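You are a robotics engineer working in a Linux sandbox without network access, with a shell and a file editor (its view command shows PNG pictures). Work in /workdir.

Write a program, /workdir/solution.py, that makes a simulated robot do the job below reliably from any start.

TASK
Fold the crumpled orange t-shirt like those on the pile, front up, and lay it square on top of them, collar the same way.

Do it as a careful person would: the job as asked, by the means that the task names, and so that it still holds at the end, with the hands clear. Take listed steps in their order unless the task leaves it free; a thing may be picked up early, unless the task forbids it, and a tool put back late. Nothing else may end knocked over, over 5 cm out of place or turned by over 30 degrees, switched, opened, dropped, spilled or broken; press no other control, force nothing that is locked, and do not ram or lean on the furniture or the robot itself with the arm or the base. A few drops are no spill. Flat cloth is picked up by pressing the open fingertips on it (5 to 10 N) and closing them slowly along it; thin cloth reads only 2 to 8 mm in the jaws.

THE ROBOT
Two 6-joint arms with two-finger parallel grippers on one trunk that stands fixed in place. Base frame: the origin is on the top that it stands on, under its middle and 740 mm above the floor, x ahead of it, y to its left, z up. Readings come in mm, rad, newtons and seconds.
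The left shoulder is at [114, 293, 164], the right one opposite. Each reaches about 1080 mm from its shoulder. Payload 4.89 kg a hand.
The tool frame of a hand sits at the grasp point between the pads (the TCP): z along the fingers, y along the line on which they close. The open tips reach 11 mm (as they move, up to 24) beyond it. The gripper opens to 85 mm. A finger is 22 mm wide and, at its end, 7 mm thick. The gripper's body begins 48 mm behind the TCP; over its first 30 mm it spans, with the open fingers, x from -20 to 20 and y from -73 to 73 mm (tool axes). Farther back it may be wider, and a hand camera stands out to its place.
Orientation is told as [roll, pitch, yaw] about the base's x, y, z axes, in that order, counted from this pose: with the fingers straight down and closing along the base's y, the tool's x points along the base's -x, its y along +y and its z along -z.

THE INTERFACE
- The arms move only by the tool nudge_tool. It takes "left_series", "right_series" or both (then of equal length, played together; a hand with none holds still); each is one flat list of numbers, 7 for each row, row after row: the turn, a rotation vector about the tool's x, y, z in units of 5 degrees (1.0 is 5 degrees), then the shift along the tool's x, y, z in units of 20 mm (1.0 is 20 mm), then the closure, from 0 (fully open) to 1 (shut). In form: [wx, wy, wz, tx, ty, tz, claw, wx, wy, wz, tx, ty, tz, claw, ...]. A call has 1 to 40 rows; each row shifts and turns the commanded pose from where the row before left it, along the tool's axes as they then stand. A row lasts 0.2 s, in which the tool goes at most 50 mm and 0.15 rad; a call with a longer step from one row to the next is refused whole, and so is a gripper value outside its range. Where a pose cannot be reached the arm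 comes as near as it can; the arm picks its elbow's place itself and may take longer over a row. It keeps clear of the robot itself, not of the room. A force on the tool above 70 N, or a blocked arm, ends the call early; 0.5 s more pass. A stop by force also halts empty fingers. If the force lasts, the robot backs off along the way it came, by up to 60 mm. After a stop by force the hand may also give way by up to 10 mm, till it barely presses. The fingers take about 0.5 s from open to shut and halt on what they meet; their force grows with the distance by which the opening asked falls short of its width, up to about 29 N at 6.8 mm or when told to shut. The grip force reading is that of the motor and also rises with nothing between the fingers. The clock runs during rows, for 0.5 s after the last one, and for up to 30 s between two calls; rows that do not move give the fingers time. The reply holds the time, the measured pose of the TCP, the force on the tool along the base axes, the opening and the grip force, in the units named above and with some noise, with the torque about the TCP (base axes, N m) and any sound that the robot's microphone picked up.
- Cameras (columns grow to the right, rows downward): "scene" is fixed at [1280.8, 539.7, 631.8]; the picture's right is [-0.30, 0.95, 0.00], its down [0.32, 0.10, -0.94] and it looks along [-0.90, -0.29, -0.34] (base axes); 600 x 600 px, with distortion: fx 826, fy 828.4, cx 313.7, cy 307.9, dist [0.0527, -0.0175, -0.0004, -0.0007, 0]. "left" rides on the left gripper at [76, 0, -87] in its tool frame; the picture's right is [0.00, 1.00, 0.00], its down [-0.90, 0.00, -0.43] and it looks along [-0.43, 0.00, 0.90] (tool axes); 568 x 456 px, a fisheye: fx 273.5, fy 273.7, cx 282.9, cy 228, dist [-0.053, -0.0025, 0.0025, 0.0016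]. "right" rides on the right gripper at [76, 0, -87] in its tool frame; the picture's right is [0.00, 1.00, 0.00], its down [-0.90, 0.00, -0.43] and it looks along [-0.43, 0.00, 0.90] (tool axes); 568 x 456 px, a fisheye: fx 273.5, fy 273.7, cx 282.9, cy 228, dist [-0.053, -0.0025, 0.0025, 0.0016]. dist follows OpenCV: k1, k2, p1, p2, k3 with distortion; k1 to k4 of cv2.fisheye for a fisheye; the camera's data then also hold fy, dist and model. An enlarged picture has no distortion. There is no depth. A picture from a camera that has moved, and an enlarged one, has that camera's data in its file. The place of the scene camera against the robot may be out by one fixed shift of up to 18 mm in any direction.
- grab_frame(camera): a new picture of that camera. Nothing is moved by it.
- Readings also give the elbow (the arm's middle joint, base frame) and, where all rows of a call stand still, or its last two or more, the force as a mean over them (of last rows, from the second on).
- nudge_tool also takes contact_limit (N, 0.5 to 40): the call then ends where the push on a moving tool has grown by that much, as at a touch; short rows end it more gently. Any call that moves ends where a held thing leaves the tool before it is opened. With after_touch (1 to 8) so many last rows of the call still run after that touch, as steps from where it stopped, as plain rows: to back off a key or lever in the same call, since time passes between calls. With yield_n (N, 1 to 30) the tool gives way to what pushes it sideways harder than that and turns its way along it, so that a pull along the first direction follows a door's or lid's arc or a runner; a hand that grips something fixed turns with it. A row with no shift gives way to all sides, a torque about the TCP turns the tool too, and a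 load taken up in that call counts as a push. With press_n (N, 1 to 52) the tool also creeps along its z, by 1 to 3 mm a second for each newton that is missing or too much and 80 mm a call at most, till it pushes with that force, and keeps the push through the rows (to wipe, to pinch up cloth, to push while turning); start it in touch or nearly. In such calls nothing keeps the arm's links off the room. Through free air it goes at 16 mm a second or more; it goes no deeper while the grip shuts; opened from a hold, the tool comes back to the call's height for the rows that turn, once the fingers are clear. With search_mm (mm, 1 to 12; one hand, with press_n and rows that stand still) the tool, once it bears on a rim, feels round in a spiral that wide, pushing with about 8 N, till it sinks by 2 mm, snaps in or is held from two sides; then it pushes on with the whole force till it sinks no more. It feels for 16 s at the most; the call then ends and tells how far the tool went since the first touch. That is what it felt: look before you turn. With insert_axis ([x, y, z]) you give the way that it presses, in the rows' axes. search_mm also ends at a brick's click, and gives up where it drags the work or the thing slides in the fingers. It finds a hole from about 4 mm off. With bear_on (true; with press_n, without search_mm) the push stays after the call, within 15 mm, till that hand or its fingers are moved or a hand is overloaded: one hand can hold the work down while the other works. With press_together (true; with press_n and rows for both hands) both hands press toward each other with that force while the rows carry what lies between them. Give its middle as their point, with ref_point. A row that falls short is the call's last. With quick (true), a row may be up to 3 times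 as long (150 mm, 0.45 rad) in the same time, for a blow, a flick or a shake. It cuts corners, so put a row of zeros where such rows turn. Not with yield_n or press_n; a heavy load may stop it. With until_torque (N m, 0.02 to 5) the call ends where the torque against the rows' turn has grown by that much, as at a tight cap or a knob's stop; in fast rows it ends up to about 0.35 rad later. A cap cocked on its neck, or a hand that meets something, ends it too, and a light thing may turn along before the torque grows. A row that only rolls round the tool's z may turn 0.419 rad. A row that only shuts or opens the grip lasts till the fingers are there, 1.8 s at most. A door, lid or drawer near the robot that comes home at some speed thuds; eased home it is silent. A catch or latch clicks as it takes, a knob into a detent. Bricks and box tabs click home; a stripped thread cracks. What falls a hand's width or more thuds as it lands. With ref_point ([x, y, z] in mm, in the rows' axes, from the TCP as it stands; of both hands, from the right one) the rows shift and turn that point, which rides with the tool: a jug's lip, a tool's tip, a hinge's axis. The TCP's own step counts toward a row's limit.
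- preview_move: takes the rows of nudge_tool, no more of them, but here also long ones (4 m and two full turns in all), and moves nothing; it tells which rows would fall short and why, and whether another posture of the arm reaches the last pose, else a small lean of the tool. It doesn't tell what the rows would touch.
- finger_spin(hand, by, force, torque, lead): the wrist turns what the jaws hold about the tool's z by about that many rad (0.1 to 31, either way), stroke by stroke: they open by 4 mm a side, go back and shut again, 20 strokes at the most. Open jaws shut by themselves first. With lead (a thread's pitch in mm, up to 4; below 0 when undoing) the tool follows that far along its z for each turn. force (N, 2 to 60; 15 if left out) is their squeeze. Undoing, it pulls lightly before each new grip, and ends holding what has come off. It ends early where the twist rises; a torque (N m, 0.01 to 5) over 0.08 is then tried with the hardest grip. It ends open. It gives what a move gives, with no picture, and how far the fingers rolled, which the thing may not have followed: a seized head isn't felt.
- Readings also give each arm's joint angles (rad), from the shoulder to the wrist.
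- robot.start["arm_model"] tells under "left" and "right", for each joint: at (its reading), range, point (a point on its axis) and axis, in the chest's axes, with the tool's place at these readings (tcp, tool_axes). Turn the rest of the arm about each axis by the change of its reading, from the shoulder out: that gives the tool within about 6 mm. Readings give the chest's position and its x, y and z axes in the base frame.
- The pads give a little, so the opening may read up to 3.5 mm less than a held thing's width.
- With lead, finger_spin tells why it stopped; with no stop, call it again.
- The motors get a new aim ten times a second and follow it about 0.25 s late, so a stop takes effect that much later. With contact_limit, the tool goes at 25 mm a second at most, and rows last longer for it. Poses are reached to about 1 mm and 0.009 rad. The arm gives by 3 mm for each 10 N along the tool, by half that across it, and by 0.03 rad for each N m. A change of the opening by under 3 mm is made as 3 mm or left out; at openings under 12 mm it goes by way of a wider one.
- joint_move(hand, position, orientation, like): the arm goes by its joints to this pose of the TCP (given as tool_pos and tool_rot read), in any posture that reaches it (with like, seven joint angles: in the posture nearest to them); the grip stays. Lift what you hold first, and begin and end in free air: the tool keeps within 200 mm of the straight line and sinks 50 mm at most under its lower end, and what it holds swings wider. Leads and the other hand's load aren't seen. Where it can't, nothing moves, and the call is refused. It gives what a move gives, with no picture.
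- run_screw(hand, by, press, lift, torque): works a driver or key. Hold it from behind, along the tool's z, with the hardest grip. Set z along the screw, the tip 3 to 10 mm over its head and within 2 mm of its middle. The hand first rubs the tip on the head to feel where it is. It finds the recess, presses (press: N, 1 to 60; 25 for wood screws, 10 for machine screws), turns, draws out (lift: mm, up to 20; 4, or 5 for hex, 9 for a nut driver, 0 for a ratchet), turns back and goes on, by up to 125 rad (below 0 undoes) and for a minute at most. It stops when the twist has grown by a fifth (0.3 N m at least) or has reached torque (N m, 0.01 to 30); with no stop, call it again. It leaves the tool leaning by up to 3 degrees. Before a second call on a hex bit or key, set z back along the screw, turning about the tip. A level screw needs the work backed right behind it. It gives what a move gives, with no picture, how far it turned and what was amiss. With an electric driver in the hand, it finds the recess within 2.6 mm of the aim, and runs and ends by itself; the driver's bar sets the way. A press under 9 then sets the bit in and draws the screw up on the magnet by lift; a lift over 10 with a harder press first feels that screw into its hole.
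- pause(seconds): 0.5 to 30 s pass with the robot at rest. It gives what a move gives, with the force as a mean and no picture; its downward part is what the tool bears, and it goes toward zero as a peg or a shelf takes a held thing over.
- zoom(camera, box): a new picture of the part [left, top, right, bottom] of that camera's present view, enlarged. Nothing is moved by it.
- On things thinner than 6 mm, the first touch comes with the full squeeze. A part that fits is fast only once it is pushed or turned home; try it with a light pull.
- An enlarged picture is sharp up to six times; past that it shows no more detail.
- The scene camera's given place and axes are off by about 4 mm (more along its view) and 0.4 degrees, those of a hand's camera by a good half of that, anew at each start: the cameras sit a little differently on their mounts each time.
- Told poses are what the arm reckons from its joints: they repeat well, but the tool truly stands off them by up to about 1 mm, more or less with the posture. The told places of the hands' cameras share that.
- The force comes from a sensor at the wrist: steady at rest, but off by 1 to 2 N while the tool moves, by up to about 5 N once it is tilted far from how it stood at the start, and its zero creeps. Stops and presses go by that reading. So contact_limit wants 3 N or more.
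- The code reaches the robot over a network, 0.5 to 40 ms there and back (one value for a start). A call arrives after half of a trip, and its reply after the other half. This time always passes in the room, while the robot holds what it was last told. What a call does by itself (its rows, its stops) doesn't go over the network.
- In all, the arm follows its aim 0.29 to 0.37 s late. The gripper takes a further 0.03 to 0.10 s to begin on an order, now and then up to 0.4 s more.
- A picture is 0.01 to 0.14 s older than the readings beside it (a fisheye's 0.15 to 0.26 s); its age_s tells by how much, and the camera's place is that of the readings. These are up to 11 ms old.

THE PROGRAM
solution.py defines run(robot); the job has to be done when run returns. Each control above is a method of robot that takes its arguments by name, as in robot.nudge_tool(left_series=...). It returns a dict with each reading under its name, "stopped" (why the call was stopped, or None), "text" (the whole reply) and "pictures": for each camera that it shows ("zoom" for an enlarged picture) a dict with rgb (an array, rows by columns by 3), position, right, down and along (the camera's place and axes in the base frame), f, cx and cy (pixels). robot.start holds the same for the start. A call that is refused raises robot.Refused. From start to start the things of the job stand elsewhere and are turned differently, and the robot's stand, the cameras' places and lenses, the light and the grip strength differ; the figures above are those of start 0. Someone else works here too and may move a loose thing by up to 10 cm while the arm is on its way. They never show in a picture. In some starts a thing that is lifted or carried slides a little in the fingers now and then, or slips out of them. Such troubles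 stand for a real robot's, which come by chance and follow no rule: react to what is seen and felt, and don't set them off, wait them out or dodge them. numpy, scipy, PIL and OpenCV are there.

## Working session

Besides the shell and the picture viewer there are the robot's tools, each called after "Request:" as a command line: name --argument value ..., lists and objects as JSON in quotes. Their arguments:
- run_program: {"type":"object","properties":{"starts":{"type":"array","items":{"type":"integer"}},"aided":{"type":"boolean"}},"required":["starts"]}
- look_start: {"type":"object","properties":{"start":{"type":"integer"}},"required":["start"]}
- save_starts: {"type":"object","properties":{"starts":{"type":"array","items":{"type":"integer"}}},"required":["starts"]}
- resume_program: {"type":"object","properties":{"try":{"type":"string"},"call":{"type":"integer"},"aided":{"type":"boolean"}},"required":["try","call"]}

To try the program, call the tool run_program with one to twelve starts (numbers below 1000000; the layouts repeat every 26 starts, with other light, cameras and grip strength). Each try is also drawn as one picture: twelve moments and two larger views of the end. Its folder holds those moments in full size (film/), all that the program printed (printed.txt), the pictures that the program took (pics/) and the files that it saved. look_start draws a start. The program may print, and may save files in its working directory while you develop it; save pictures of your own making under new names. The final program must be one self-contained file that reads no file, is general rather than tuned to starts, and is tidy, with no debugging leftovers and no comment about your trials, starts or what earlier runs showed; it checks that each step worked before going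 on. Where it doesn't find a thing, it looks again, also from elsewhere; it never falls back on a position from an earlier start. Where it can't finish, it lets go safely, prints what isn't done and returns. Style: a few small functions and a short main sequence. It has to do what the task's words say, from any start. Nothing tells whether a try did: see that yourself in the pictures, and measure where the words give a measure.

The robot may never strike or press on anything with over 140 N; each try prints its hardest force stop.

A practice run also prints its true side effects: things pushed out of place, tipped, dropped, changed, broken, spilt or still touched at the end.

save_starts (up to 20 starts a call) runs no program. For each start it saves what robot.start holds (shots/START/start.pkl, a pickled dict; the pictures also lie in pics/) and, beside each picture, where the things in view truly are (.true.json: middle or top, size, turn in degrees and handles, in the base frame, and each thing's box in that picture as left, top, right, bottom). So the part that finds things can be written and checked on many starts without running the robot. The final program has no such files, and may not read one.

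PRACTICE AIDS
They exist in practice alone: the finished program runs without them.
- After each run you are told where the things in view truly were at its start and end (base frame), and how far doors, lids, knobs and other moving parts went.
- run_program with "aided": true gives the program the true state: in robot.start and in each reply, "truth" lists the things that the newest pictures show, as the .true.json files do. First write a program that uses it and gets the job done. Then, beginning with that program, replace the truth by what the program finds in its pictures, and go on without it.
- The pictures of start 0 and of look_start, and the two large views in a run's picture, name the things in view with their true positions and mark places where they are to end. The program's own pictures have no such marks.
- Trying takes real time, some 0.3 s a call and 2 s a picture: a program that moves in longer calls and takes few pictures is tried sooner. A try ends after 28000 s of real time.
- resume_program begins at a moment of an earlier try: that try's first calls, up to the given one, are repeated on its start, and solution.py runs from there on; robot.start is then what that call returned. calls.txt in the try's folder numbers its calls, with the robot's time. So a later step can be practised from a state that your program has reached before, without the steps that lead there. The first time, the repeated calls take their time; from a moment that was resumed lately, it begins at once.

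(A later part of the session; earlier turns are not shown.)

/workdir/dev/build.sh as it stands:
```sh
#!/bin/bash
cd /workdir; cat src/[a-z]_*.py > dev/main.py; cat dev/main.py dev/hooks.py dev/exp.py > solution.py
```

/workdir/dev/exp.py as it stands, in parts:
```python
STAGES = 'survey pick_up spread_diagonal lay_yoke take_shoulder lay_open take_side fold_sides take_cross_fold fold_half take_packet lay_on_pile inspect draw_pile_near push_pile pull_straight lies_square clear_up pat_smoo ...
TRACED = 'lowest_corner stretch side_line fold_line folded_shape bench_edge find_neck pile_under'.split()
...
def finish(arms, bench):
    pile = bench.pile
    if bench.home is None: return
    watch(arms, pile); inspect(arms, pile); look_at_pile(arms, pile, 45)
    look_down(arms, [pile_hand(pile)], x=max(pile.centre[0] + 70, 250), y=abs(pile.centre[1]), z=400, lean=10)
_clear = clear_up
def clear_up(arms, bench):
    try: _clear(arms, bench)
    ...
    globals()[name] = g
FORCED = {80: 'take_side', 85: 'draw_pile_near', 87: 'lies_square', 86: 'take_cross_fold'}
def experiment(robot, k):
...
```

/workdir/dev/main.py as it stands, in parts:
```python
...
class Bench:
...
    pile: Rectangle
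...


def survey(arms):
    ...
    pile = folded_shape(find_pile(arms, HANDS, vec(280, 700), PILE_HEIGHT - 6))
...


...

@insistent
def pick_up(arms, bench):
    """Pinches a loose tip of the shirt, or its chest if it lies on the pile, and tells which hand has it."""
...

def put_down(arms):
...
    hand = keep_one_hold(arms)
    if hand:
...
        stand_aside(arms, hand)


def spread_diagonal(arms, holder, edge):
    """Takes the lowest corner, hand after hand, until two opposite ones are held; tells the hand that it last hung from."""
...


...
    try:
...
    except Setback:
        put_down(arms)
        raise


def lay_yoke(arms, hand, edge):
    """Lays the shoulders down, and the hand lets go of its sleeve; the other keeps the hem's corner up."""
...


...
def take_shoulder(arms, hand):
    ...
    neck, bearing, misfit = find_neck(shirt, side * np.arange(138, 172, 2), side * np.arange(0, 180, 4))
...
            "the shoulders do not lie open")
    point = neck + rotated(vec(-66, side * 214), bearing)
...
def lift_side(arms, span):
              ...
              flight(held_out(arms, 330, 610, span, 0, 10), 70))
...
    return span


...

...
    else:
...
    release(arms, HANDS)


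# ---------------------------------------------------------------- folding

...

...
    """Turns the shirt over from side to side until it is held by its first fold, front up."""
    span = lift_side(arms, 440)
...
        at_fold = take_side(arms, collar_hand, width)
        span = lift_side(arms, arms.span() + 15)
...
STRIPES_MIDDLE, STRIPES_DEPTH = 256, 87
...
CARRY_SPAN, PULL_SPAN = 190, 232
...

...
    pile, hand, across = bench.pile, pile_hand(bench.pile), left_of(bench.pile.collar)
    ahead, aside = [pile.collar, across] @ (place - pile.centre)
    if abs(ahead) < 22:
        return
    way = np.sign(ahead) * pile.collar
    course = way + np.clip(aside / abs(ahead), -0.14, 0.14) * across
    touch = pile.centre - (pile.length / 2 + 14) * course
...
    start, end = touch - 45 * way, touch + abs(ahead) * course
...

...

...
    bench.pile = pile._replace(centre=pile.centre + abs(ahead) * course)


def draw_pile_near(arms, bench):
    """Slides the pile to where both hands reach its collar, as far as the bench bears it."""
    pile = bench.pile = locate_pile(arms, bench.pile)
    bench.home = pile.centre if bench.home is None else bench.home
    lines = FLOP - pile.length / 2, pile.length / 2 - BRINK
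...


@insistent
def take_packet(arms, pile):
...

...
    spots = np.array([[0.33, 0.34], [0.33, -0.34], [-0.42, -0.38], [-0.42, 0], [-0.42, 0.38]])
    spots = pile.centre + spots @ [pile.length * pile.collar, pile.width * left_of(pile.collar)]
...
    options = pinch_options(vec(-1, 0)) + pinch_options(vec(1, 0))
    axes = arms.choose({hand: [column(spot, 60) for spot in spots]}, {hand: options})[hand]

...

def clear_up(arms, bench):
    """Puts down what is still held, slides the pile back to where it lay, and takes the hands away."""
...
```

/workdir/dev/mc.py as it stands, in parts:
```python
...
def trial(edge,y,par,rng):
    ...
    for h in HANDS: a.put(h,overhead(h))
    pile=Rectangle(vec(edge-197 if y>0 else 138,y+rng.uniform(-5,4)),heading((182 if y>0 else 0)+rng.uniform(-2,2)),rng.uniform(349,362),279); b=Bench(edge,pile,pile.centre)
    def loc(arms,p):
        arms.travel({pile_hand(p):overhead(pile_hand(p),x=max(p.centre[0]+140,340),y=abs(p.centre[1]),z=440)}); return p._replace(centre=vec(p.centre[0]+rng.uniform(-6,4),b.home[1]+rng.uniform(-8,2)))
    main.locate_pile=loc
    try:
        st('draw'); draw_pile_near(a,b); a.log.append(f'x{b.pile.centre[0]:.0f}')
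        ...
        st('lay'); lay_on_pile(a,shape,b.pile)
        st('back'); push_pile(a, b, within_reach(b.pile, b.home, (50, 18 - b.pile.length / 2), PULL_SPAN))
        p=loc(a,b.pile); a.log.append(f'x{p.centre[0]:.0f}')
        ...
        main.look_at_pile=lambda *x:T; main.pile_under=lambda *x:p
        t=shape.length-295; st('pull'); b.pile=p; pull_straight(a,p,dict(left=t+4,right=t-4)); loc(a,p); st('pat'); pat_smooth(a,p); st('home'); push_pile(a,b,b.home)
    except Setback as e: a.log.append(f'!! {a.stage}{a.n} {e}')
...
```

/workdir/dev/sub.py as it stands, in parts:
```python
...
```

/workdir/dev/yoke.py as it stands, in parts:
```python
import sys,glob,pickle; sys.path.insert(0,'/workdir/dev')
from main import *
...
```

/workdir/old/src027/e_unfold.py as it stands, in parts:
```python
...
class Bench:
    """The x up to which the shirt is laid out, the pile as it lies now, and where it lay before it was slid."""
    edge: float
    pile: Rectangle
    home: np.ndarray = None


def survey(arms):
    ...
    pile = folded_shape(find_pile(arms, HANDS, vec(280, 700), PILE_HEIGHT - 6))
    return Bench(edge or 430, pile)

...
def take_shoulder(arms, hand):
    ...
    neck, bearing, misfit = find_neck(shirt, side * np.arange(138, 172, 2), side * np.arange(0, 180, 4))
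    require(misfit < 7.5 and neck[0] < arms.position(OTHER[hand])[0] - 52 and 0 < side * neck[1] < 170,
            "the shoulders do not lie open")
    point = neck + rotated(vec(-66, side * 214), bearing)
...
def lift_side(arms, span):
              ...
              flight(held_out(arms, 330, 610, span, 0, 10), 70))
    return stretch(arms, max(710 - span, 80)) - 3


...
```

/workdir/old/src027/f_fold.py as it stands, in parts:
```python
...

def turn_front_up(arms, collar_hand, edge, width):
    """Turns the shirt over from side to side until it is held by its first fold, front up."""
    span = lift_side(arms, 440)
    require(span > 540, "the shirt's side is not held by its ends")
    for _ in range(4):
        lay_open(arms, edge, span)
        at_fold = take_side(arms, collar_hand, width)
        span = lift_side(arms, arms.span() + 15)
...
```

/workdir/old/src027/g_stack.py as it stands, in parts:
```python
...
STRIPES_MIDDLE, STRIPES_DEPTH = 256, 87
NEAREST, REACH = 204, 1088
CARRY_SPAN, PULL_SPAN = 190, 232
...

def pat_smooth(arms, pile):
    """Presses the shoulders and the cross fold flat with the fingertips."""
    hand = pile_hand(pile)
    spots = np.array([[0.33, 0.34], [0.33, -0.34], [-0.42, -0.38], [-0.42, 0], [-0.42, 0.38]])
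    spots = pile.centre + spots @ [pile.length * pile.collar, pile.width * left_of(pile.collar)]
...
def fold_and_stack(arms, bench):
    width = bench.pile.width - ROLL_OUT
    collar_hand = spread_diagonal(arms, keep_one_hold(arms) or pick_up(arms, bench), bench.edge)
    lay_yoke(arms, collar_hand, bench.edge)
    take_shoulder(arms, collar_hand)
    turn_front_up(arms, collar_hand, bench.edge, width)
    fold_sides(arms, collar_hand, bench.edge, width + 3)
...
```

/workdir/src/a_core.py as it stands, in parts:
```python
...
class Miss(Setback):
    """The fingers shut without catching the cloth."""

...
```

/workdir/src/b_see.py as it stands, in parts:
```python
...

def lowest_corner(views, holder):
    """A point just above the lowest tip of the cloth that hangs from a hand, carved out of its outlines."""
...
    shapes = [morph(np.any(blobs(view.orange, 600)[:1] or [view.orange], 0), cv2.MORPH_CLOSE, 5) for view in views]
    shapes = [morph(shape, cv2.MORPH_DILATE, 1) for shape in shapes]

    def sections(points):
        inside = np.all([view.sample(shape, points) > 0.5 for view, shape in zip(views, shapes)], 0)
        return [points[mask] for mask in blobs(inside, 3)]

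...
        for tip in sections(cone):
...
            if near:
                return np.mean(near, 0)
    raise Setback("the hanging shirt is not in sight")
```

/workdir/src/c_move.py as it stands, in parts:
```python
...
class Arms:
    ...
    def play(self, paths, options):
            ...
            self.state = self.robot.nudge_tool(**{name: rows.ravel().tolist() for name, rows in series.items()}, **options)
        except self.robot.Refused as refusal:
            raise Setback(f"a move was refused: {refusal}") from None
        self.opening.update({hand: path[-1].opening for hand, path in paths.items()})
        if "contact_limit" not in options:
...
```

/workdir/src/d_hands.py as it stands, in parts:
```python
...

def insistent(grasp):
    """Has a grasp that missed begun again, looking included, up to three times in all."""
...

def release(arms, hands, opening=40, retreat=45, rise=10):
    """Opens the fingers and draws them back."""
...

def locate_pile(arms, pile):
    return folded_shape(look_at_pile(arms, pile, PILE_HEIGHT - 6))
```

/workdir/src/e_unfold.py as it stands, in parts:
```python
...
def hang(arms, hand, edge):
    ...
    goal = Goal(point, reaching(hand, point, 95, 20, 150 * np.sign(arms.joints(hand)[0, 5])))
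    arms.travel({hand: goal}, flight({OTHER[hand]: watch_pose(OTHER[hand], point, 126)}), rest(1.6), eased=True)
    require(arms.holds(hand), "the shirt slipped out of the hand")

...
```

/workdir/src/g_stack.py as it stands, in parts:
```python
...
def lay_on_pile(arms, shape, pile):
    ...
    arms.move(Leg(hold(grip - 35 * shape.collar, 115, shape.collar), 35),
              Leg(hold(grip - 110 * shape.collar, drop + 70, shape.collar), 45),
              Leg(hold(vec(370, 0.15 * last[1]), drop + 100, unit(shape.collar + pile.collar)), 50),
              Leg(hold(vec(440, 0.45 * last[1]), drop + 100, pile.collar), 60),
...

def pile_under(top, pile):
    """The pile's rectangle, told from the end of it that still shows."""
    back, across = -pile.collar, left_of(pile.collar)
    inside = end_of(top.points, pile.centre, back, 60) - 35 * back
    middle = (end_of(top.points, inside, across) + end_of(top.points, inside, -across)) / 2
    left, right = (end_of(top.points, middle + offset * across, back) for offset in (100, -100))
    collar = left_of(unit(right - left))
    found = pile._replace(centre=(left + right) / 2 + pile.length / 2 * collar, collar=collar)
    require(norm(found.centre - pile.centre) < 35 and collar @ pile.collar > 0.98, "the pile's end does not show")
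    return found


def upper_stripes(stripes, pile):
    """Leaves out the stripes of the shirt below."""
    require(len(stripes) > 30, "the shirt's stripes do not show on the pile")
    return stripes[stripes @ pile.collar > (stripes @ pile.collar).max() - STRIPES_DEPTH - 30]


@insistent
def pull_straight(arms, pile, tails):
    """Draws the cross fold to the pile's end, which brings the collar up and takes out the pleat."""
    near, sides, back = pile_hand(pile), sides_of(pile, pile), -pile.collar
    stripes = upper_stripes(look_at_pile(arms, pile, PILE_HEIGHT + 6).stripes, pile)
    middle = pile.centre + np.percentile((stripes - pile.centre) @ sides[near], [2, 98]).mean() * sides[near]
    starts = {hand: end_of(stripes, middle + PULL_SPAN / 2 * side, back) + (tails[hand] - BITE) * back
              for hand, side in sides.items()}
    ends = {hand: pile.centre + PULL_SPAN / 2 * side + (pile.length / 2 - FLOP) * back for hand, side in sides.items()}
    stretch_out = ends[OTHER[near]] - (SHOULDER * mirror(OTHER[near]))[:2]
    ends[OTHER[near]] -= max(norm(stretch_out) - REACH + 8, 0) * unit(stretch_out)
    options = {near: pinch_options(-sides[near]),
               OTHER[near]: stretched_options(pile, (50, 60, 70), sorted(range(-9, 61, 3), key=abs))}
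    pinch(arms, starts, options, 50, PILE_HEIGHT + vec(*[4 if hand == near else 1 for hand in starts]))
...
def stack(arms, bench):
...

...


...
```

```bash
cd /workdir && diff -rq src old/src027; cat > /tmp/e1.py <<'E'
import sys; sys.path.insert(0,'/workdir/dev')
from sub import *
cut('src/b_see.py','def lowest_corner',None,'''def lowest_corner(views, holder):
    """A point just above the lowest tip of the cloth that hangs from a hand, carved out of its outlines."""
    offsets = np.stack(np.meshgrid(*[np.arange(-220, 220, 4.0)] * 2), -1)
    shapes = [morph(np.any(blobs(view.orange, 600)[:1] or [view.orange], 0), cv2.MORPH_CLOSE, 5) for view in views]
    shapes = [morph(shape, cv2.MORPH_DILATE, 1) for shape in shapes]

    def sections(points):
        inside = np.all([view.sample(shape, points) > 0.5 for view, shape in zip(views, shapes)], 0)
        return [points[mask] for mask in blobs(inside, 3)]

    levels = holder[2] - np.arange(820, 200, -4)
    for z in levels:
        # The lines of sight sink on behind a low tip, so the sections are cones that sink faster.
        heights = z - norm(offsets) * max(TIP_HEIGHT - z, 0) / 150
        cone = np.dstack([holder[:2] + offsets, np.maximum(heights, levels[0])])
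        for tip in sections(cone):
            near = [point for part in sections(cone + 20 * EZ) for point in part[norm(part - tip.mean(0)) < 45]]
            if near:
                return np.mean(near, 0)
    raise Setback("the hanging shirt is not in sight")


''')
sub('src/e_unfold.py','''    require(misfit < 7.5 and neck[0] < arms.position(OTHER[hand])[0] - 52 and 0 < side * neck[1] < 170,
''','''    require(misfit < 7 and abs(bearing) <= 160 and neck[0] < arms.position(OTHER[hand])[0] - 40 and -30 < side * neck[1] < 170,
''')
sub('src/e_unfold.py','''    return stretch(arms, max(710 - span, 80)) - 3
''','''    span = stretch(arms, max(710 - span, 80)) - 3
    require(540 < span < 685, "the shirt is not held by its shoulder and its hem")
    return span
''')
cut('src/e_unfold.py','def lay_open',None,'''def lay_open(arms, bench, span, shortfall):
    """Lays the shirt toward the robot, so that its free side lies flat; it hangs a shortfall less than its whole width."""
    def leg(x, z, lean=0, toe=0, step=48):
        return Leg(held_out(arms, x, z - shortfall, span, lean, toe), step)

    if bench.walled:
        start = [leg(bench.edge + 100, 600, -15), leg(bench.edge, 460, 5, step=35)]
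    else:
        start = [leg(bench.edge + 70, 560, -15), leg(bench.edge + 60, 410)]
    arms.move(*start, leg(175, np.interp(bench.edge, [315, 365, 410, 465], [390, 355, 305, 245]), 58, -20, 35),
              Leg(held_out(arms, 175, 150, span - 20, 58, -20), 45), Leg(held_out(arms, 200, 65, span - 25, 55, -15), 45))
    release(arms, HANDS)


''')
sub('src/e_unfold.py','''    """The x up to which the shirt is laid out, the pile as it lies now, and where it lay before it was slid."""
    edge: float
    pile: Rectangle
    home: np.ndarray = None
''','''    edge: float  # the x up to which the shirt is laid out
    walled: bool  # whether the top runs on beyond that, to a wall
    pile: Rectangle
    home: np.ndarray = None  # where the pile lay before it was slid
''')
sub('src/e_unfold.py','return Bench(edge or 430, pile)','return Bench(edge or 430, edge is None, pile)')
sub('src/f_fold.py','''def turn_front_up(arms, collar_hand, edge, width):''','''def turn_front_up(arms, collar_hand, bench, width):''')
sub('src/f_fold.py','''    require(span > 540, "the shirt's side is not held by its ends")
    for _ in range(4):
        lay_open(arms, edge, span)
''','''    for shortfall in (0, 50, 30, 30):
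        lay_open(arms, bench, span, shortfall)
''')
sub('src/g_stack.py','turn_front_up(arms, collar_hand, bench.edge, width)','turn_front_up(arms, collar_hand, bench, width)')

# putting down
sub('src/e_unfold.py','''def spread_diagonal(''','''def put_down(arms):
    """Lowers the shirt onto the bench, if a hand still holds it, and takes the hand away."""
    hand = keep_one_hold(arms)
    if hand:
        arms.travel({hand: held_out(arms, 300, 620, 500, 10, 15)[hand]})
        arms.move(*[Leg({hand: held_out(arms, x, z, span, 30)[hand]}) for x, z, span in ((200, 640, 200), (190, 400, 0), (200, 150, 0))])
        release(arms, [hand], OPEN)
        stand_aside(arms, hand)


def spread_diagonal(''')
sub('src/e_unfold.py','''def lay_yoke(''','''def take_diagonal(arms, bench):
    """Gets the shirt by two opposite corners, or else puts it down for a fresh hold."""
    holder = keep_one_hold(arms) or pick_up(arms, bench)
    try:
        return spread_diagonal(arms, holder, bench.edge)
    except Setback:
        put_down(arms)
        raise


def lay_yoke(''')
sub('src/g_stack.py','spread_diagonal(arms, keep_one_hold(arms) or pick_up(arms, bench), bench.edge)','take_diagonal(arms, bench)')
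cut('src/g_stack.py','def put_down','def clear_up')
sub('src/g_stack.py','''    hand = keep_one_hold(arms)
    if hand:
        put_down(arms, hand)
''','''    put_down(arms)
''')

# pushing
cut('src/g_stack.py','def push_pile','@insistent\ndef take_packet','''def push_pile(arms, bench, place, height=4):
    """Slides what lies on the pile above a height along its length to a place, with the sides of the open fingers."""
    pile, hand, across = bench.pile, pile_hand(bench.pile), left_of(bench.pile.collar)
    ahead, aside = [pile.collar, across] @ (place - pile.centre)
    if abs(ahead) < 22:
        return
    way = np.sign(ahead) * pile.collar
    course = way + np.clip(aside / abs(ahead), -0.14, 0.14) * across
    touch = pile.centre - (pile.length / 2 + 14) * course
    touch[1] = SIDE[hand] * max(abs(touch[1]), CLEAR_OF_FOOT if touch[0] < 150 else 0)
    start, end = touch - 45 * way, touch + abs(ahead) * course
    options = pinch_options(-way)[:3] + pinch_options(way)[:3]
    axes = arms.choose({hand: [*map(column, np.linspace(start, end, 7))]}, {hand: options})[hand]

    def tips(point, z):
        return {hand: tips_at(point, axes, OPEN, z)}

    arms.travel(tips(start, 160), Leg(tips(start, 60)), Leg(tips(start, height), 26), Leg(tips(end, height), 20),
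                Leg(tips(end - 15 * way, height + 8)), Leg(tips(end - 15 * way, 150)))
    bench.pile = pile._replace(centre=pile.centre + abs(ahead) * course)


def draw_pile_near(arms, bench):
    """Slides the pile to where both hands reach its collar, as far as the bench bears it."""
    pile = bench.pile = locate_pile(arms, bench.pile)
    bench.home = pile.centre if bench.home is None else bench.home
    lines = FLOP - pile.length / 2, pile.length / 2 - BRINK
    x, y = within_reach(pile, vec(pile.centre[0], np.clip(pile.centre[1], -712, 712)), lines, CARRY_SPAN)
    borne = min(x, bench.edge - 90)
    push_pile(arms, bench, vec(borne, y))
    if x - borne > 55:
        push_pile(arms, bench, vec(borne + 45, y), PILE_HEIGHT - 15)
    bench.pile = pile_under(look_at_pile(arms, bench.pile, PILE_HEIGHT - 6), bench.pile)


''')
sub('src/g_stack.py','NEAREST, REACH = 204, 1088','NEAREST, REACH, CLEAR_OF_FOOT = 204, 1088, 680')
sub('src/g_stack.py','''def pat_smooth(arms, pile):
    """Presses the shoulders and the cross fold flat with the fingertips."""
    hand = pile_hand(pile)
''','''def pat_smooth(arms, bench):
    """Presses the shoulders and the cross fold flat with the fingertips, where the bench backs them."""
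    pile, hand = bench.pile, pile_hand(bench.pile)
''')
sub('src/g_stack.py','''    options = pinch_options(vec(-1, 0)) + pinch_options(vec(1, 0))
''','''    spots[:, 0] = np.minimum(spots[:, 0], np.inf if bench.walled else bench.edge - 5)
    options = pinch_options(vec(-1, 0)) + pinch_options(vec(1, 0))
''')
sub('src/g_stack.py','pat_smooth(arms, pile)','pat_smooth(arms, bench)')
E
python /tmp/e1.py && bash dev/build.sh && cat > /tmp/t6.py <<'E'
import sys,glob,pickle,os,re; sys.path.insert(0,'/workdir/dev')
from main import *
np.set_printoptions(suppress=True,precision=1,linewidth=200)
for r in sorted(glob.glob('/workdir/runs/02[67]_*')):
    F=sorted(glob.glob(r+'/p*_draw_pile_near.pkl'))
    if not F: continue
    n=int(os.path.basename(F[0])[1:3]); G=glob.glob(r+f'/p{n+1:02d}_*')
    def top(f): 
        d=pickle.load(open(f,'rb')); return max([p for p in patches([View(d)],33) if abs(p.centre[1])>480],key=lambda p:len(p.stripes)),[(np.array(t['centre'][:2]),t['yaw']) for t in d['things'] if 'folded' in t['name'] and t['centre'][2]>20]
    a,ta=top(F[0]); b,tb=top(G[0]); A,B=folded_shape(a),folded_shape(b)
    try: C=pile_under(b,A._replace(centre=B.centre))
    except Setback as e: print(r,e); continue
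    f=lambda S,t:f'{S.centre-t[0][0]} {wrapped(bearing_of(S.collar)-t[0][1]-90):.1f} L{S.length:.0f}'
    print(r[-11:],ta[0],f(A,ta),'|',tb[0],f(B,tb),'|',f(C,tb))
E
python /tmp/t6.py | sed 's/array//g'
```

```text
026_start52 (([212., 724.]), 91.0) [3.5 3.5] -0.5 L350 | (([368., 717.]), 92.0) [4. 3.] 0.4 L351 | [1.1 6.8] -0.8 L350
026_start59 (([262., 674.]), 91.0) [-1.3 -3.1] -0.1 L355 | (([383., 679.]), 93.0) [-1.1 -4.3] -0.6 L354 | [-5.5 -4.9] -1.3 L355
026_start62 (([261., 674.]), 91.0) [ 3.5 -0.1] -0.5 L352 | (([401., 670.]), 90.0) [-1.3 -1.5] -0.8 L362 | [1.1 0.3] 0.0 L352
026_start64 (([212., 724.]), 91.0) [3.7 1.2] -0.0 L353 | (([366., 720.]), 92.0) [4.4 2.4] 1.0 L350 | [-0.3  1.6] 0.3 L353
026_start70 (([212., 724.]), 91.0) [-0.2  1.1] -0.0 L353 | (([369., 719.]), 92.0) [1.  1.6] 1.0 L353 | [-3.4  0.3] 0.3 L353
026_start71 (([162., 674.]), 91.0) [2.6 1.9] -0.0 L351 | (([316., 672.]), 92.0) [-15.   1.] -2.0 L386 | [-1.5  3.8] -0.8 L351
026_start72 (([262., 674.]), 91.0) [-0.  -1.6] -0.1 L354 | (([384., 679.]), 93.0) [-1. -2.] -0.7 L357 | [-2.8 -4.7] -0.7 L354
026_start74 (([212., 724.]), 91.0) [5.5 0.7] -0.5 L354 | (([367., 720.]), 93.0) [ 5.1 -0.3] -0.4 L351 | [0.3 1.1] -0.7 L354
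026_start77 (([211., 724.]), 91.0) [ 8.7 -0.3] -0.1 L349 | (([369., 720.]), 93.0) [7.3 1.6] 1.0 L348 | [2.6 1.5] -0.7 L349Traceback (most recent call last):
  File "/tmp/t6.py", line 14, in <module>
    print(r[-11:],ta[0],f(A,ta),'|',tb[0],f(B,tb),'|',f(C,tb))
                  ~~^^^
IndexError: list index out of range
```

```bash
cd /workdir && cat runs/027_start90/printed.txt | cut -c1-500 | head -4; cat > /tmp/e2.py <<'E'
import sys; sys.path.insert(0,'/workdir/dev')
from sub import *
sub('src/a_core.py','"""The fingers shut without catching the cloth."""','"""A step failed without harm, and can simply be done again."""')
cut('src/d_hands.py','def insistent','def release','''def insistent(step):
    """Has a step that missed begun again, looking included, up to three times in all."""
    @wraps(step)
    def repeated(*arguments):
        for _ in range(2):
            with suppress(Miss):
                return step(*arguments)
        return step(*arguments)
    return repeated


''')
sub('src/c_move.py','''        except self.robot.Refused as refusal:
''','''        except self.robot.Refused as refusal:
            self.state = self.robot.pause(seconds=0.5)
''')
cut('src/d_hands.py','def locate_pile',None,'')
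cut('src/g_stack.py','def pile_under','def upper_stripes')
cut('src/g_stack.py','def draw_pile_near','@insistent\ndef take_packet','''def pile_under(top, pile):
    """The pile's rectangle, told from the end of it that always shows."""
    back, across = -pile.collar, left_of(pile.collar)
    inside = end_of(top.points, pile.centre, back, 60) - 35 * back
    middle = (end_of(top.points, inside, across) + end_of(top.points, inside, -across)) / 2
    left, right = (end_of(top.points, middle + offset * across, back) for offset in (100, -100))
    collar = left_of(unit(right - left))
    require(collar @ pile.collar > 0.98, "the pile's end does not show")
    return pile._replace(centre=(left + right) / 2 + pile.length / 2 * collar, collar=collar)


@insistent
def slide_pile(arms, bench, place, height=4):
    expected = bench.pile._replace(centre=push_pile(arms, bench.pile, place, height))
    bench.pile = pile_under(look_at_pile(arms, expected, PILE_HEIGHT), expected)
    if norm(bench.pile.centre - expected.centre) > 32:
        raise Miss("the pile did not slide to its place")


def draw_pile_near(arms, bench):
    """Slides the pile to where both hands reach its collar, as far as the bench bears it."""
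    pile = bench.pile = pile_under(look_at_pile(arms, bench.pile, PILE_HEIGHT), bench.pile)
    bench.home = pile.centre if bench.home is None else bench.home
    lines = FLOP - pile.length / 2, pile.length / 2 - BRINK
    x, y = within_reach(pile, vec(pile.centre[0], np.clip(pile.centre[1], -712, 712)), lines, CARRY_SPAN)
    borne = min(x, bench.edge - 90)
    slide_pile(arms, bench, vec(borne, y))
    if x - borne > 55:
        slide_pile(arms, bench, vec(borne + 45, y), PILE_HEIGHT - 15)


''')
sub('src/g_stack.py','''    pile = bench.pile = pile_under(look_at_pile(arms, bench.pile, PILE_HEIGHT), bench.pile)
    bench.home = pile.centre if bench.home is None else bench.home
''','''    if bench.home is None:
        bench.pile = folded_shape(look_at_pile(arms, bench.pile, PILE_HEIGHT - 6))
        bench.home = bench.pile.centre
    pile = bench.pile
''')
sub('src/g_stack.py','''def push_pile(arms, bench, place, height=4):
    """Slides what lies on the pile above a height along its length to a place, with the sides of the open fingers."""
    pile, hand, across = bench.pile, pile_hand(bench.pile), left_of(bench.pile.collar)
''','''def push_pile(arms, pile, place, height):
    """Pushes the pile from a height up along its length, with the sides of the open fingers; tells where it should be now."""
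    hand, across = pile_hand(pile), left_of(pile.collar)
''')
sub('src/g_stack.py','''    if abs(ahead) < 22:
        return
''','''    if abs(ahead) < 22:
        return pile.centre
''')
sub('src/g_stack.py','    bench.pile = pile._replace(centre=pile.centre + abs(ahead) * course)\n','    return pile.centre + abs(ahead) * course\n')
sub('src/g_stack.py','''    push_pile(arms, bench, within_reach(bench.pile, bench.home, (50, FLOP - bench.pile.length / 2), PULL_SPAN))
    pile = bench.pile = pile_under(look_at_pile(arms, bench.pile, PILE_HEIGHT + 6), bench.pile)
''','''    slide_pile(arms, bench, within_reach(bench.pile, bench.home, (50, FLOP - bench.pile.length / 2), PULL_SPAN))
''')
sub('src/g_stack.py','pull_straight(arms, pile, tails)\n        if lies_square(arms, pile)','pull_straight(arms, bench.pile, tails)\n        if lies_square(arms, bench.pile)')
cut('src/g_stack.py','def clear_up',None,'''def clear_up(arms, bench):
    """Puts down what is still held and slides the pile back to where it lay, which leaves the hands clear."""
    put_down(arms)
    if bench.home is not None:
        slide_pile(arms, bench, bench.home)


def run(robot):
    arms = Arms(robot)
    try:
        bench = survey(arms)
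        stacked = persevere(arms, bench)
        clear_up(arms, bench)
        require(stacked, "the shirt does not lie neatly folded on the pile")
        print("The shirt lies folded on the pile.")
    except Setback as trouble:
        print("Not done:", trouble)
        with suppress(Setback):
            arms.move(Leg(dict.fromkeys(HANDS, Goal(opening=OPEN)), rows=3))
''')
# Monte-Carlo stubs
sub('dev/mc.py','b=Bench(edge,pile,pile.centre)','b=Bench(edge,y<0,pile,pile.centre)')
sub('dev/mc.py','    main.locate_pile=loc\n','    main.look_at_pile=lambda a,p,h:loc(a,p); main.pile_under=lambda t,p:t\n')
sub('dev/mc.py',"push_pile(a, b, within_reach","slide_pile(a, b, within_reach")
sub('dev/mc.py',"pat_smooth(a,p); st('home'); push_pile(a,b,b.home)","pat_smooth(a,b); st('home'); push_pile(a,p,b.home,4)")
E
python /tmp/e2.py && bash dev/build.sh && python dev/mc.py 2>&1 | cut -c1-220
```

```text
Setback: the pile's end does not show
Setback: a move was refused: the controller broke the call off; the robot may have moved
Setback: an arm fell short
Setback: the hanging shirt is not in sight
465 674 -1 draw0:286@29/29,5 x369 [0, 0] lay1:-1@4/12,18 x275
465 674 -1 draw0:285@29/29,4 x370 [0, 0] x282
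465 674 -1 draw0:283@29/29,2 x373 [0, 0] lay1:4@4/14,16 x281
465 674 1 draw0:287@29/29,5 x377 [-10, 0] x279
465 674 1 draw0:283@29/29,2 x373 pack0:2@5/10,37 [0, 0] lay1:6@4/12,12 x279
465 674 1 draw0:283@29/29,1 x376 [0, 0] lay1:8@5/14,12 x275
410 724 -1 x314 [0, 0] x249 pull0:7@9/13,35
410 724 -1 x317 [0, -10] lay1:0@10/12,10 x249 pull0:2@11/14,17 pull1:9@1/6,13
410 724 -1 x322 pack0:8@5/10,37 [0, -10] x260 pull0:7@11/14,26
410 724 1 x317 [0, 0] lay1:8@9/11,12 x257
410 724 1 x321 [0, 0] lay1:-11@10/12,6 lay2:-2@1/8,8 x250 pull0:-0@11/14,26 pull1:8@1/6,23
410 724 1 x316 [0, 0] lay1:1@10/12,9 x243
465 724 -1 x367 [0, 0] x242 pull0:-6@11/14,24 pull1:-0@1/6,21 pull2:7@1/13,24
465 724 -1 x363 pack0:0@5/10,42 [0, 0] x267
465 724 1 x360 [0, 0] lay1:3@10/12,9 lay2:10@1/8,11 x239
465 724 1 x361 pack0:3@5/10,40 [0, 0] x260 pull0:8@11/14,31
430 -677 -1 draw0:292@36/36,5 x330 [0, 0] lay1:15@1/11,5 lay2:122@9/9,6 x391 pull2:6@10/10,64 pull3:4@4/9,48
430 -677 -1 x328 [0, 0] x382 pull2:10@10/13,66 pull3:9@4/9,54
430 -677 1 draw0:293@36/36,5 x340 [0, 0] lay1:15@2/10,4 lay2:115@7/9,5 x382 pull2:6@9/12,59 pull3:5@4/9,46
430 -677 1 x332 [0, 0] x384 pull2:9@10/10,63 pull3:6@4/9,56
365 674 -1 draw0:301@31/31,6 x314 [0, -10] x276
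365 674 1 x322 pack0:0@5/10,40 [0, 0] x283
315 724 -1 x274 pack0:2@5/10,40 [0, 0] x275
315 724 1 x269 [-10, 0] lay1:-5@9/11,5 lay2:-1@1/8,12 x269
```

```bash
cd /workdir && python - <<'E'
import glob,re
out=[]
for f in glob.glob('runs/02[4-7]_*/log.txt'):
    last=0; st=''; lt=0
    for l in open(f):
        if l.startswith('=='): st=l[3:].strip()
        m=re.search(r'(mv\d+) t=([\d.]+) r=(\d+)',l)
        if m: out.append((int(m[3])-last,round(float(m[2])-lt,1),m[1],st,f[5:-8])); last=int(m[3]); lt=float(m[2])
out.sort(reverse=True)
for o in out[:14]: print(o)
best={}
for o in out: best.setdefault(o[3],o)
print(*best.values(),sep='\n')
E
python dev/fake.py 0 1 2 11 19 23 4 2>&1 | cut -c1-300
```

```text
(615, 9.8, 'mv7', 'spread_diagonal', '027_start90')
(364, 7.3, 'mv33', 'lay_on_pile', '027_start92')
(350, 7.4, 'mv33', 'lay_on_pile', '027_start78')
(350, 7.3, 'mv33', 'lay_on_pile', '024_start5')
(345, 6.7, 'mv30', 'lay_on_pile', '024_start3')
(344, 7.5, 'mv34', 'lay_on_pile', '024_start16')
(328, 7.4, 'mv33', 'lay_on_pile', '024_start6')
(327, 7.4, 'mv33', 'lay_on_pile', '027_start79')
(319, 7.5, 'mv34', 'lay_on_pile', '024_start24')
(319, 7.3, 'mv33', 'lay_on_pile', '027_start87')
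(318, 7.3, 'mv33', 'lay_on_pile', '024_start14')
(313, 7.3, 'mv33', 'lay_on_pile', '027_start90')
(300, 7.5, 'mv34', 'lay_on_pile', '024_start13')
(291, 7.4, 'mv33', 'lay_on_pile', '027_start97')
(615, 9.8, 'mv7', 'spread_diagonal', '027_start90')
(364, 7.3, 'mv33', 'lay_on_pile', '027_start92')
(230, 6.0, 'mv26', 'fold_half', '024_start5')
(185, 6.0, 'mv26', 'fold_sides', '024_start13')
(150, 3.0, 'mv6', 'take_packet', '024_start13')
(148, 5.7, 'mv25', 'lay_open', '026_start75')
(129, 4.9, 'mv21', 'lay_yoke', '026_start75')
(122, 3.5, 'mv13', 'pull_straight', '027_start92')
(119, 4.3, 'mv18', 'inspect', '024_start23')
(107, 3.1, 'mv11', 'take_side', '024_start13')
(99, 5.5, 'mv34', 'take_shoulder', '027_start85')
(96, 2.4, 'mv6', 'take_cross_fold', '024_start5')
(83, 8.9, 'mv40', 'pat_smooth', '027_start97')
(80, 2.6, 'mv6', 'pick_up', '024_start6')
(75, 7.6, 'mv35', 'push_pile', '026_start62')
(69, 2.0, 'mv7', 'clear_up', '026_start56')
(63, 2.0, 'mv3', 'finish', '027_start89')
(51, 3.6, 'mv15', 'put_down', '027_start85')
(47, 5.4, 'mv23', 'pat', '026_start62')
(10, 2.3, 'mv7', 'survey', '024_start23')
(9, 3.0, 'mv12', 'draw_pile_near', '024_start2')
(6, 3.4, 'mv10', '', '025_start8')
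(4, 2.3, 'mv8', 'lies_square', '026_start59')
(3, 2.3, 'mv8', 'check_stack', '024_start6')
The shirt lies folded on the pile.
0 410 inspect END 186.2
The shirt lies folded on the pile.
1 465 inspect END 180.0
The shirt lies folded on the pile.
2 465 inspect END 179.4
The shirt lies folded on the pile.
11 685 inspect END 187.0
The shirt lies folded on the pile.
19 365 inspect END 193.0
The shirt lies folded on the pile.
23 685 inspect END 207.2
The shirt lies folded on the pile.
4 315 inspect END 184.8
```

```bash
cd /workdir && cat > /tmp/e3.py <<'E'
import sys; sys.path.insert(0,'/workdir/dev')
from sub import *
sub('src/e_unfold.py','''    arms.travel({hand: goal}, flight({OTHER[hand]: watch_pose(OTHER[hand], point, 126)}), rest(1.6), eased=True)
''','''    arms.travel({hand: goal}, eased=True)
    arms.travel({OTHER[hand]: watch_pose(OTHER[hand], point, 126)}, rest(1))
''')
sub('src/g_stack.py','''drop + 70, shape.collar), 45),
              Leg(''','''drop + 70, shape.collar), 45))
    arms.move(Leg(''')
cut('dev/exp.py','FORCED =',None,'''FORCED = {}
def experiment(robot, k):
    global LAST_START
    if 'FORCE' in os.environ: fail_once(os.environ['FORCE']); LAST_START = 0
    if k in FORCED: fail_once(FORCED[k])
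    _run(robot)
''')
sub('dev/hooks.py','push_pile pull','push_pile pull')
E
python /tmp/e3.py && bash dev/build.sh && for f in take_lowest_corner lay_yoke take_shoulder lay_open fold_sides fold_half lay_on_pile let_go_over_pile; do echo $f; FORCE=$f python dev/fake.py 0 23 2>&1 | grep END | cut -c1-420; done
```

```text
Traceback (most recent call last):
  File "/tmp/e3.py", line 17, in <module>
    sub('dev/hooks.py','push_pile pull','push_pile pull')
    ~~~^^^^^^^^^^^^^^^^^^^^^^^^^^^^^^^^^^^^^^^^^^^^^^^^^^
  File "/workdir/dev/sub.py", line 2, in sub
    f='/workdir/'+f; s=open(f).read(); assert a in s,(f,a); open(f,'w').write(s.replace(a,b,n))
                                              ^^^^^^
AssertionError: ('/workdir/dev/hooks.py', 'push_pile pull')
```

```bash
cd /workdir && grep -n "rest(1))" src/e_unfold.py; tail -7 dev/exp.py; grep -n STAGES dev/*.py | head -3; bash dev/build.sh && for f in take_lowest_corner lay_yoke take_shoulder lay_open fold_sides fold_half lay_on_pile let_go_over_pile; do echo $f; FORCE=$f python dev/fake.py 0 23 2>&1 | grep END | cut -c1-420; done
```

```text
66:    arms.travel({OTHER[hand]: watch_pose(OTHER[hand], point, 126)}, rest(1))
    globals()[name] = g
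FORCED = {}
def experiment(robot, k):
    global LAST_START
    if 'FORCE' in os.environ: fail_once(os.environ['FORCE']); LAST_START = 0
    if k in FORCED: fail_once(FORCED[k])
    _run(robot)
dev/exp.py:1:STAGES = 'survey pick_up spread_diagonal lay_yoke take_shoulder lay_open take_side fold_sides take_cross_fold fold_half take_packet lay_on_pile inspect draw_pile_near push_pile pull_straight lies_square clear_up pat_smooth put_down finish'.split()
dev/exp024.py:1:STAGES = 'survey pick_up spread_diagonal lay_yoke take_shoulder lay_open take_side fold_sides take_cross_fold fold_half take_packet lay_on_pile inspect draw_pile_near push_pile pull_straight check_stack finish'.split()
dev/hooks.py:70:    for n in STAGES: _trace(n, True)
take_lowest_corner
0 410 finish END 38.4   !! forced before take_lowest_corner   !! the shirt does not lie neatly folded on the pile
23 685 finish END 38.6   !! forced before take_lowest_corner   !! the shirt does not lie neatly folded on the pile
lay_yoke
0 410 finish END 50.4   !! forced before lay_yoke   !! the shirt does not lie neatly folded on the pile
23 685 finish END 50.6   !! forced before lay_yoke   !! the shirt does not lie neatly folded on the pile
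take_shoulder
0 410 finish END 57.4   !! forced before take_shoulder   !! the shirt does not lie neatly folded on the pile
23 685 finish END 57.6   !! forced before take_shoulder   !! the shirt does not lie neatly folded on the pile
lay_open
0 410 finish END 75.6   !! forced before lay_open   !! the shirt does not lie neatly folded on the pile
23 685 finish END 75.8   !! forced before lay_open   !! the shirt does not lie neatly folded on the pile
fold_sides
0 410 finish END 95.6   !! forced before fold_sides   !! the shirt does not lie neatly folded on the pile
23 685 finish END 116.6   !! forced before fold_sides   !! the shirt does not lie neatly folded on the pile
fold_half
0 410 finish END 112.2   !! forced before fold_half   !! the shirt does not lie neatly folded on the pile
23 685 finish END 133.0   !! forced before fold_half   !! the shirt does not lie neatly folded on the pile
lay_on_pile
0 410 inspect END 153.6   !! forced before lay_on_pile   !! the shirt does not lie neatly folded on the pile
23 685 inspect END 173.6   !! forced before lay_on_pile   !! the shirt does not lie neatly folded on the pile
let_go_over_pile
0 410 inspect END 165.2   !! forced before let_go_over_pile   !! the shirt does not lie neatly folded on the pile
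23 685 inspect END 185.6   !! forced before let_go_over_pile   !! the shirt does not lie neatly folded on the pile
```

```bash
cd /workdir && cp dev/main.py solution.py && rm -rf old/src028 && cp -r src old/src028 && python -c "import solution" && wc -l solution.py && python -m pyflakes solution.py 2>/dev/null
```

```text
1231 solution.py
```

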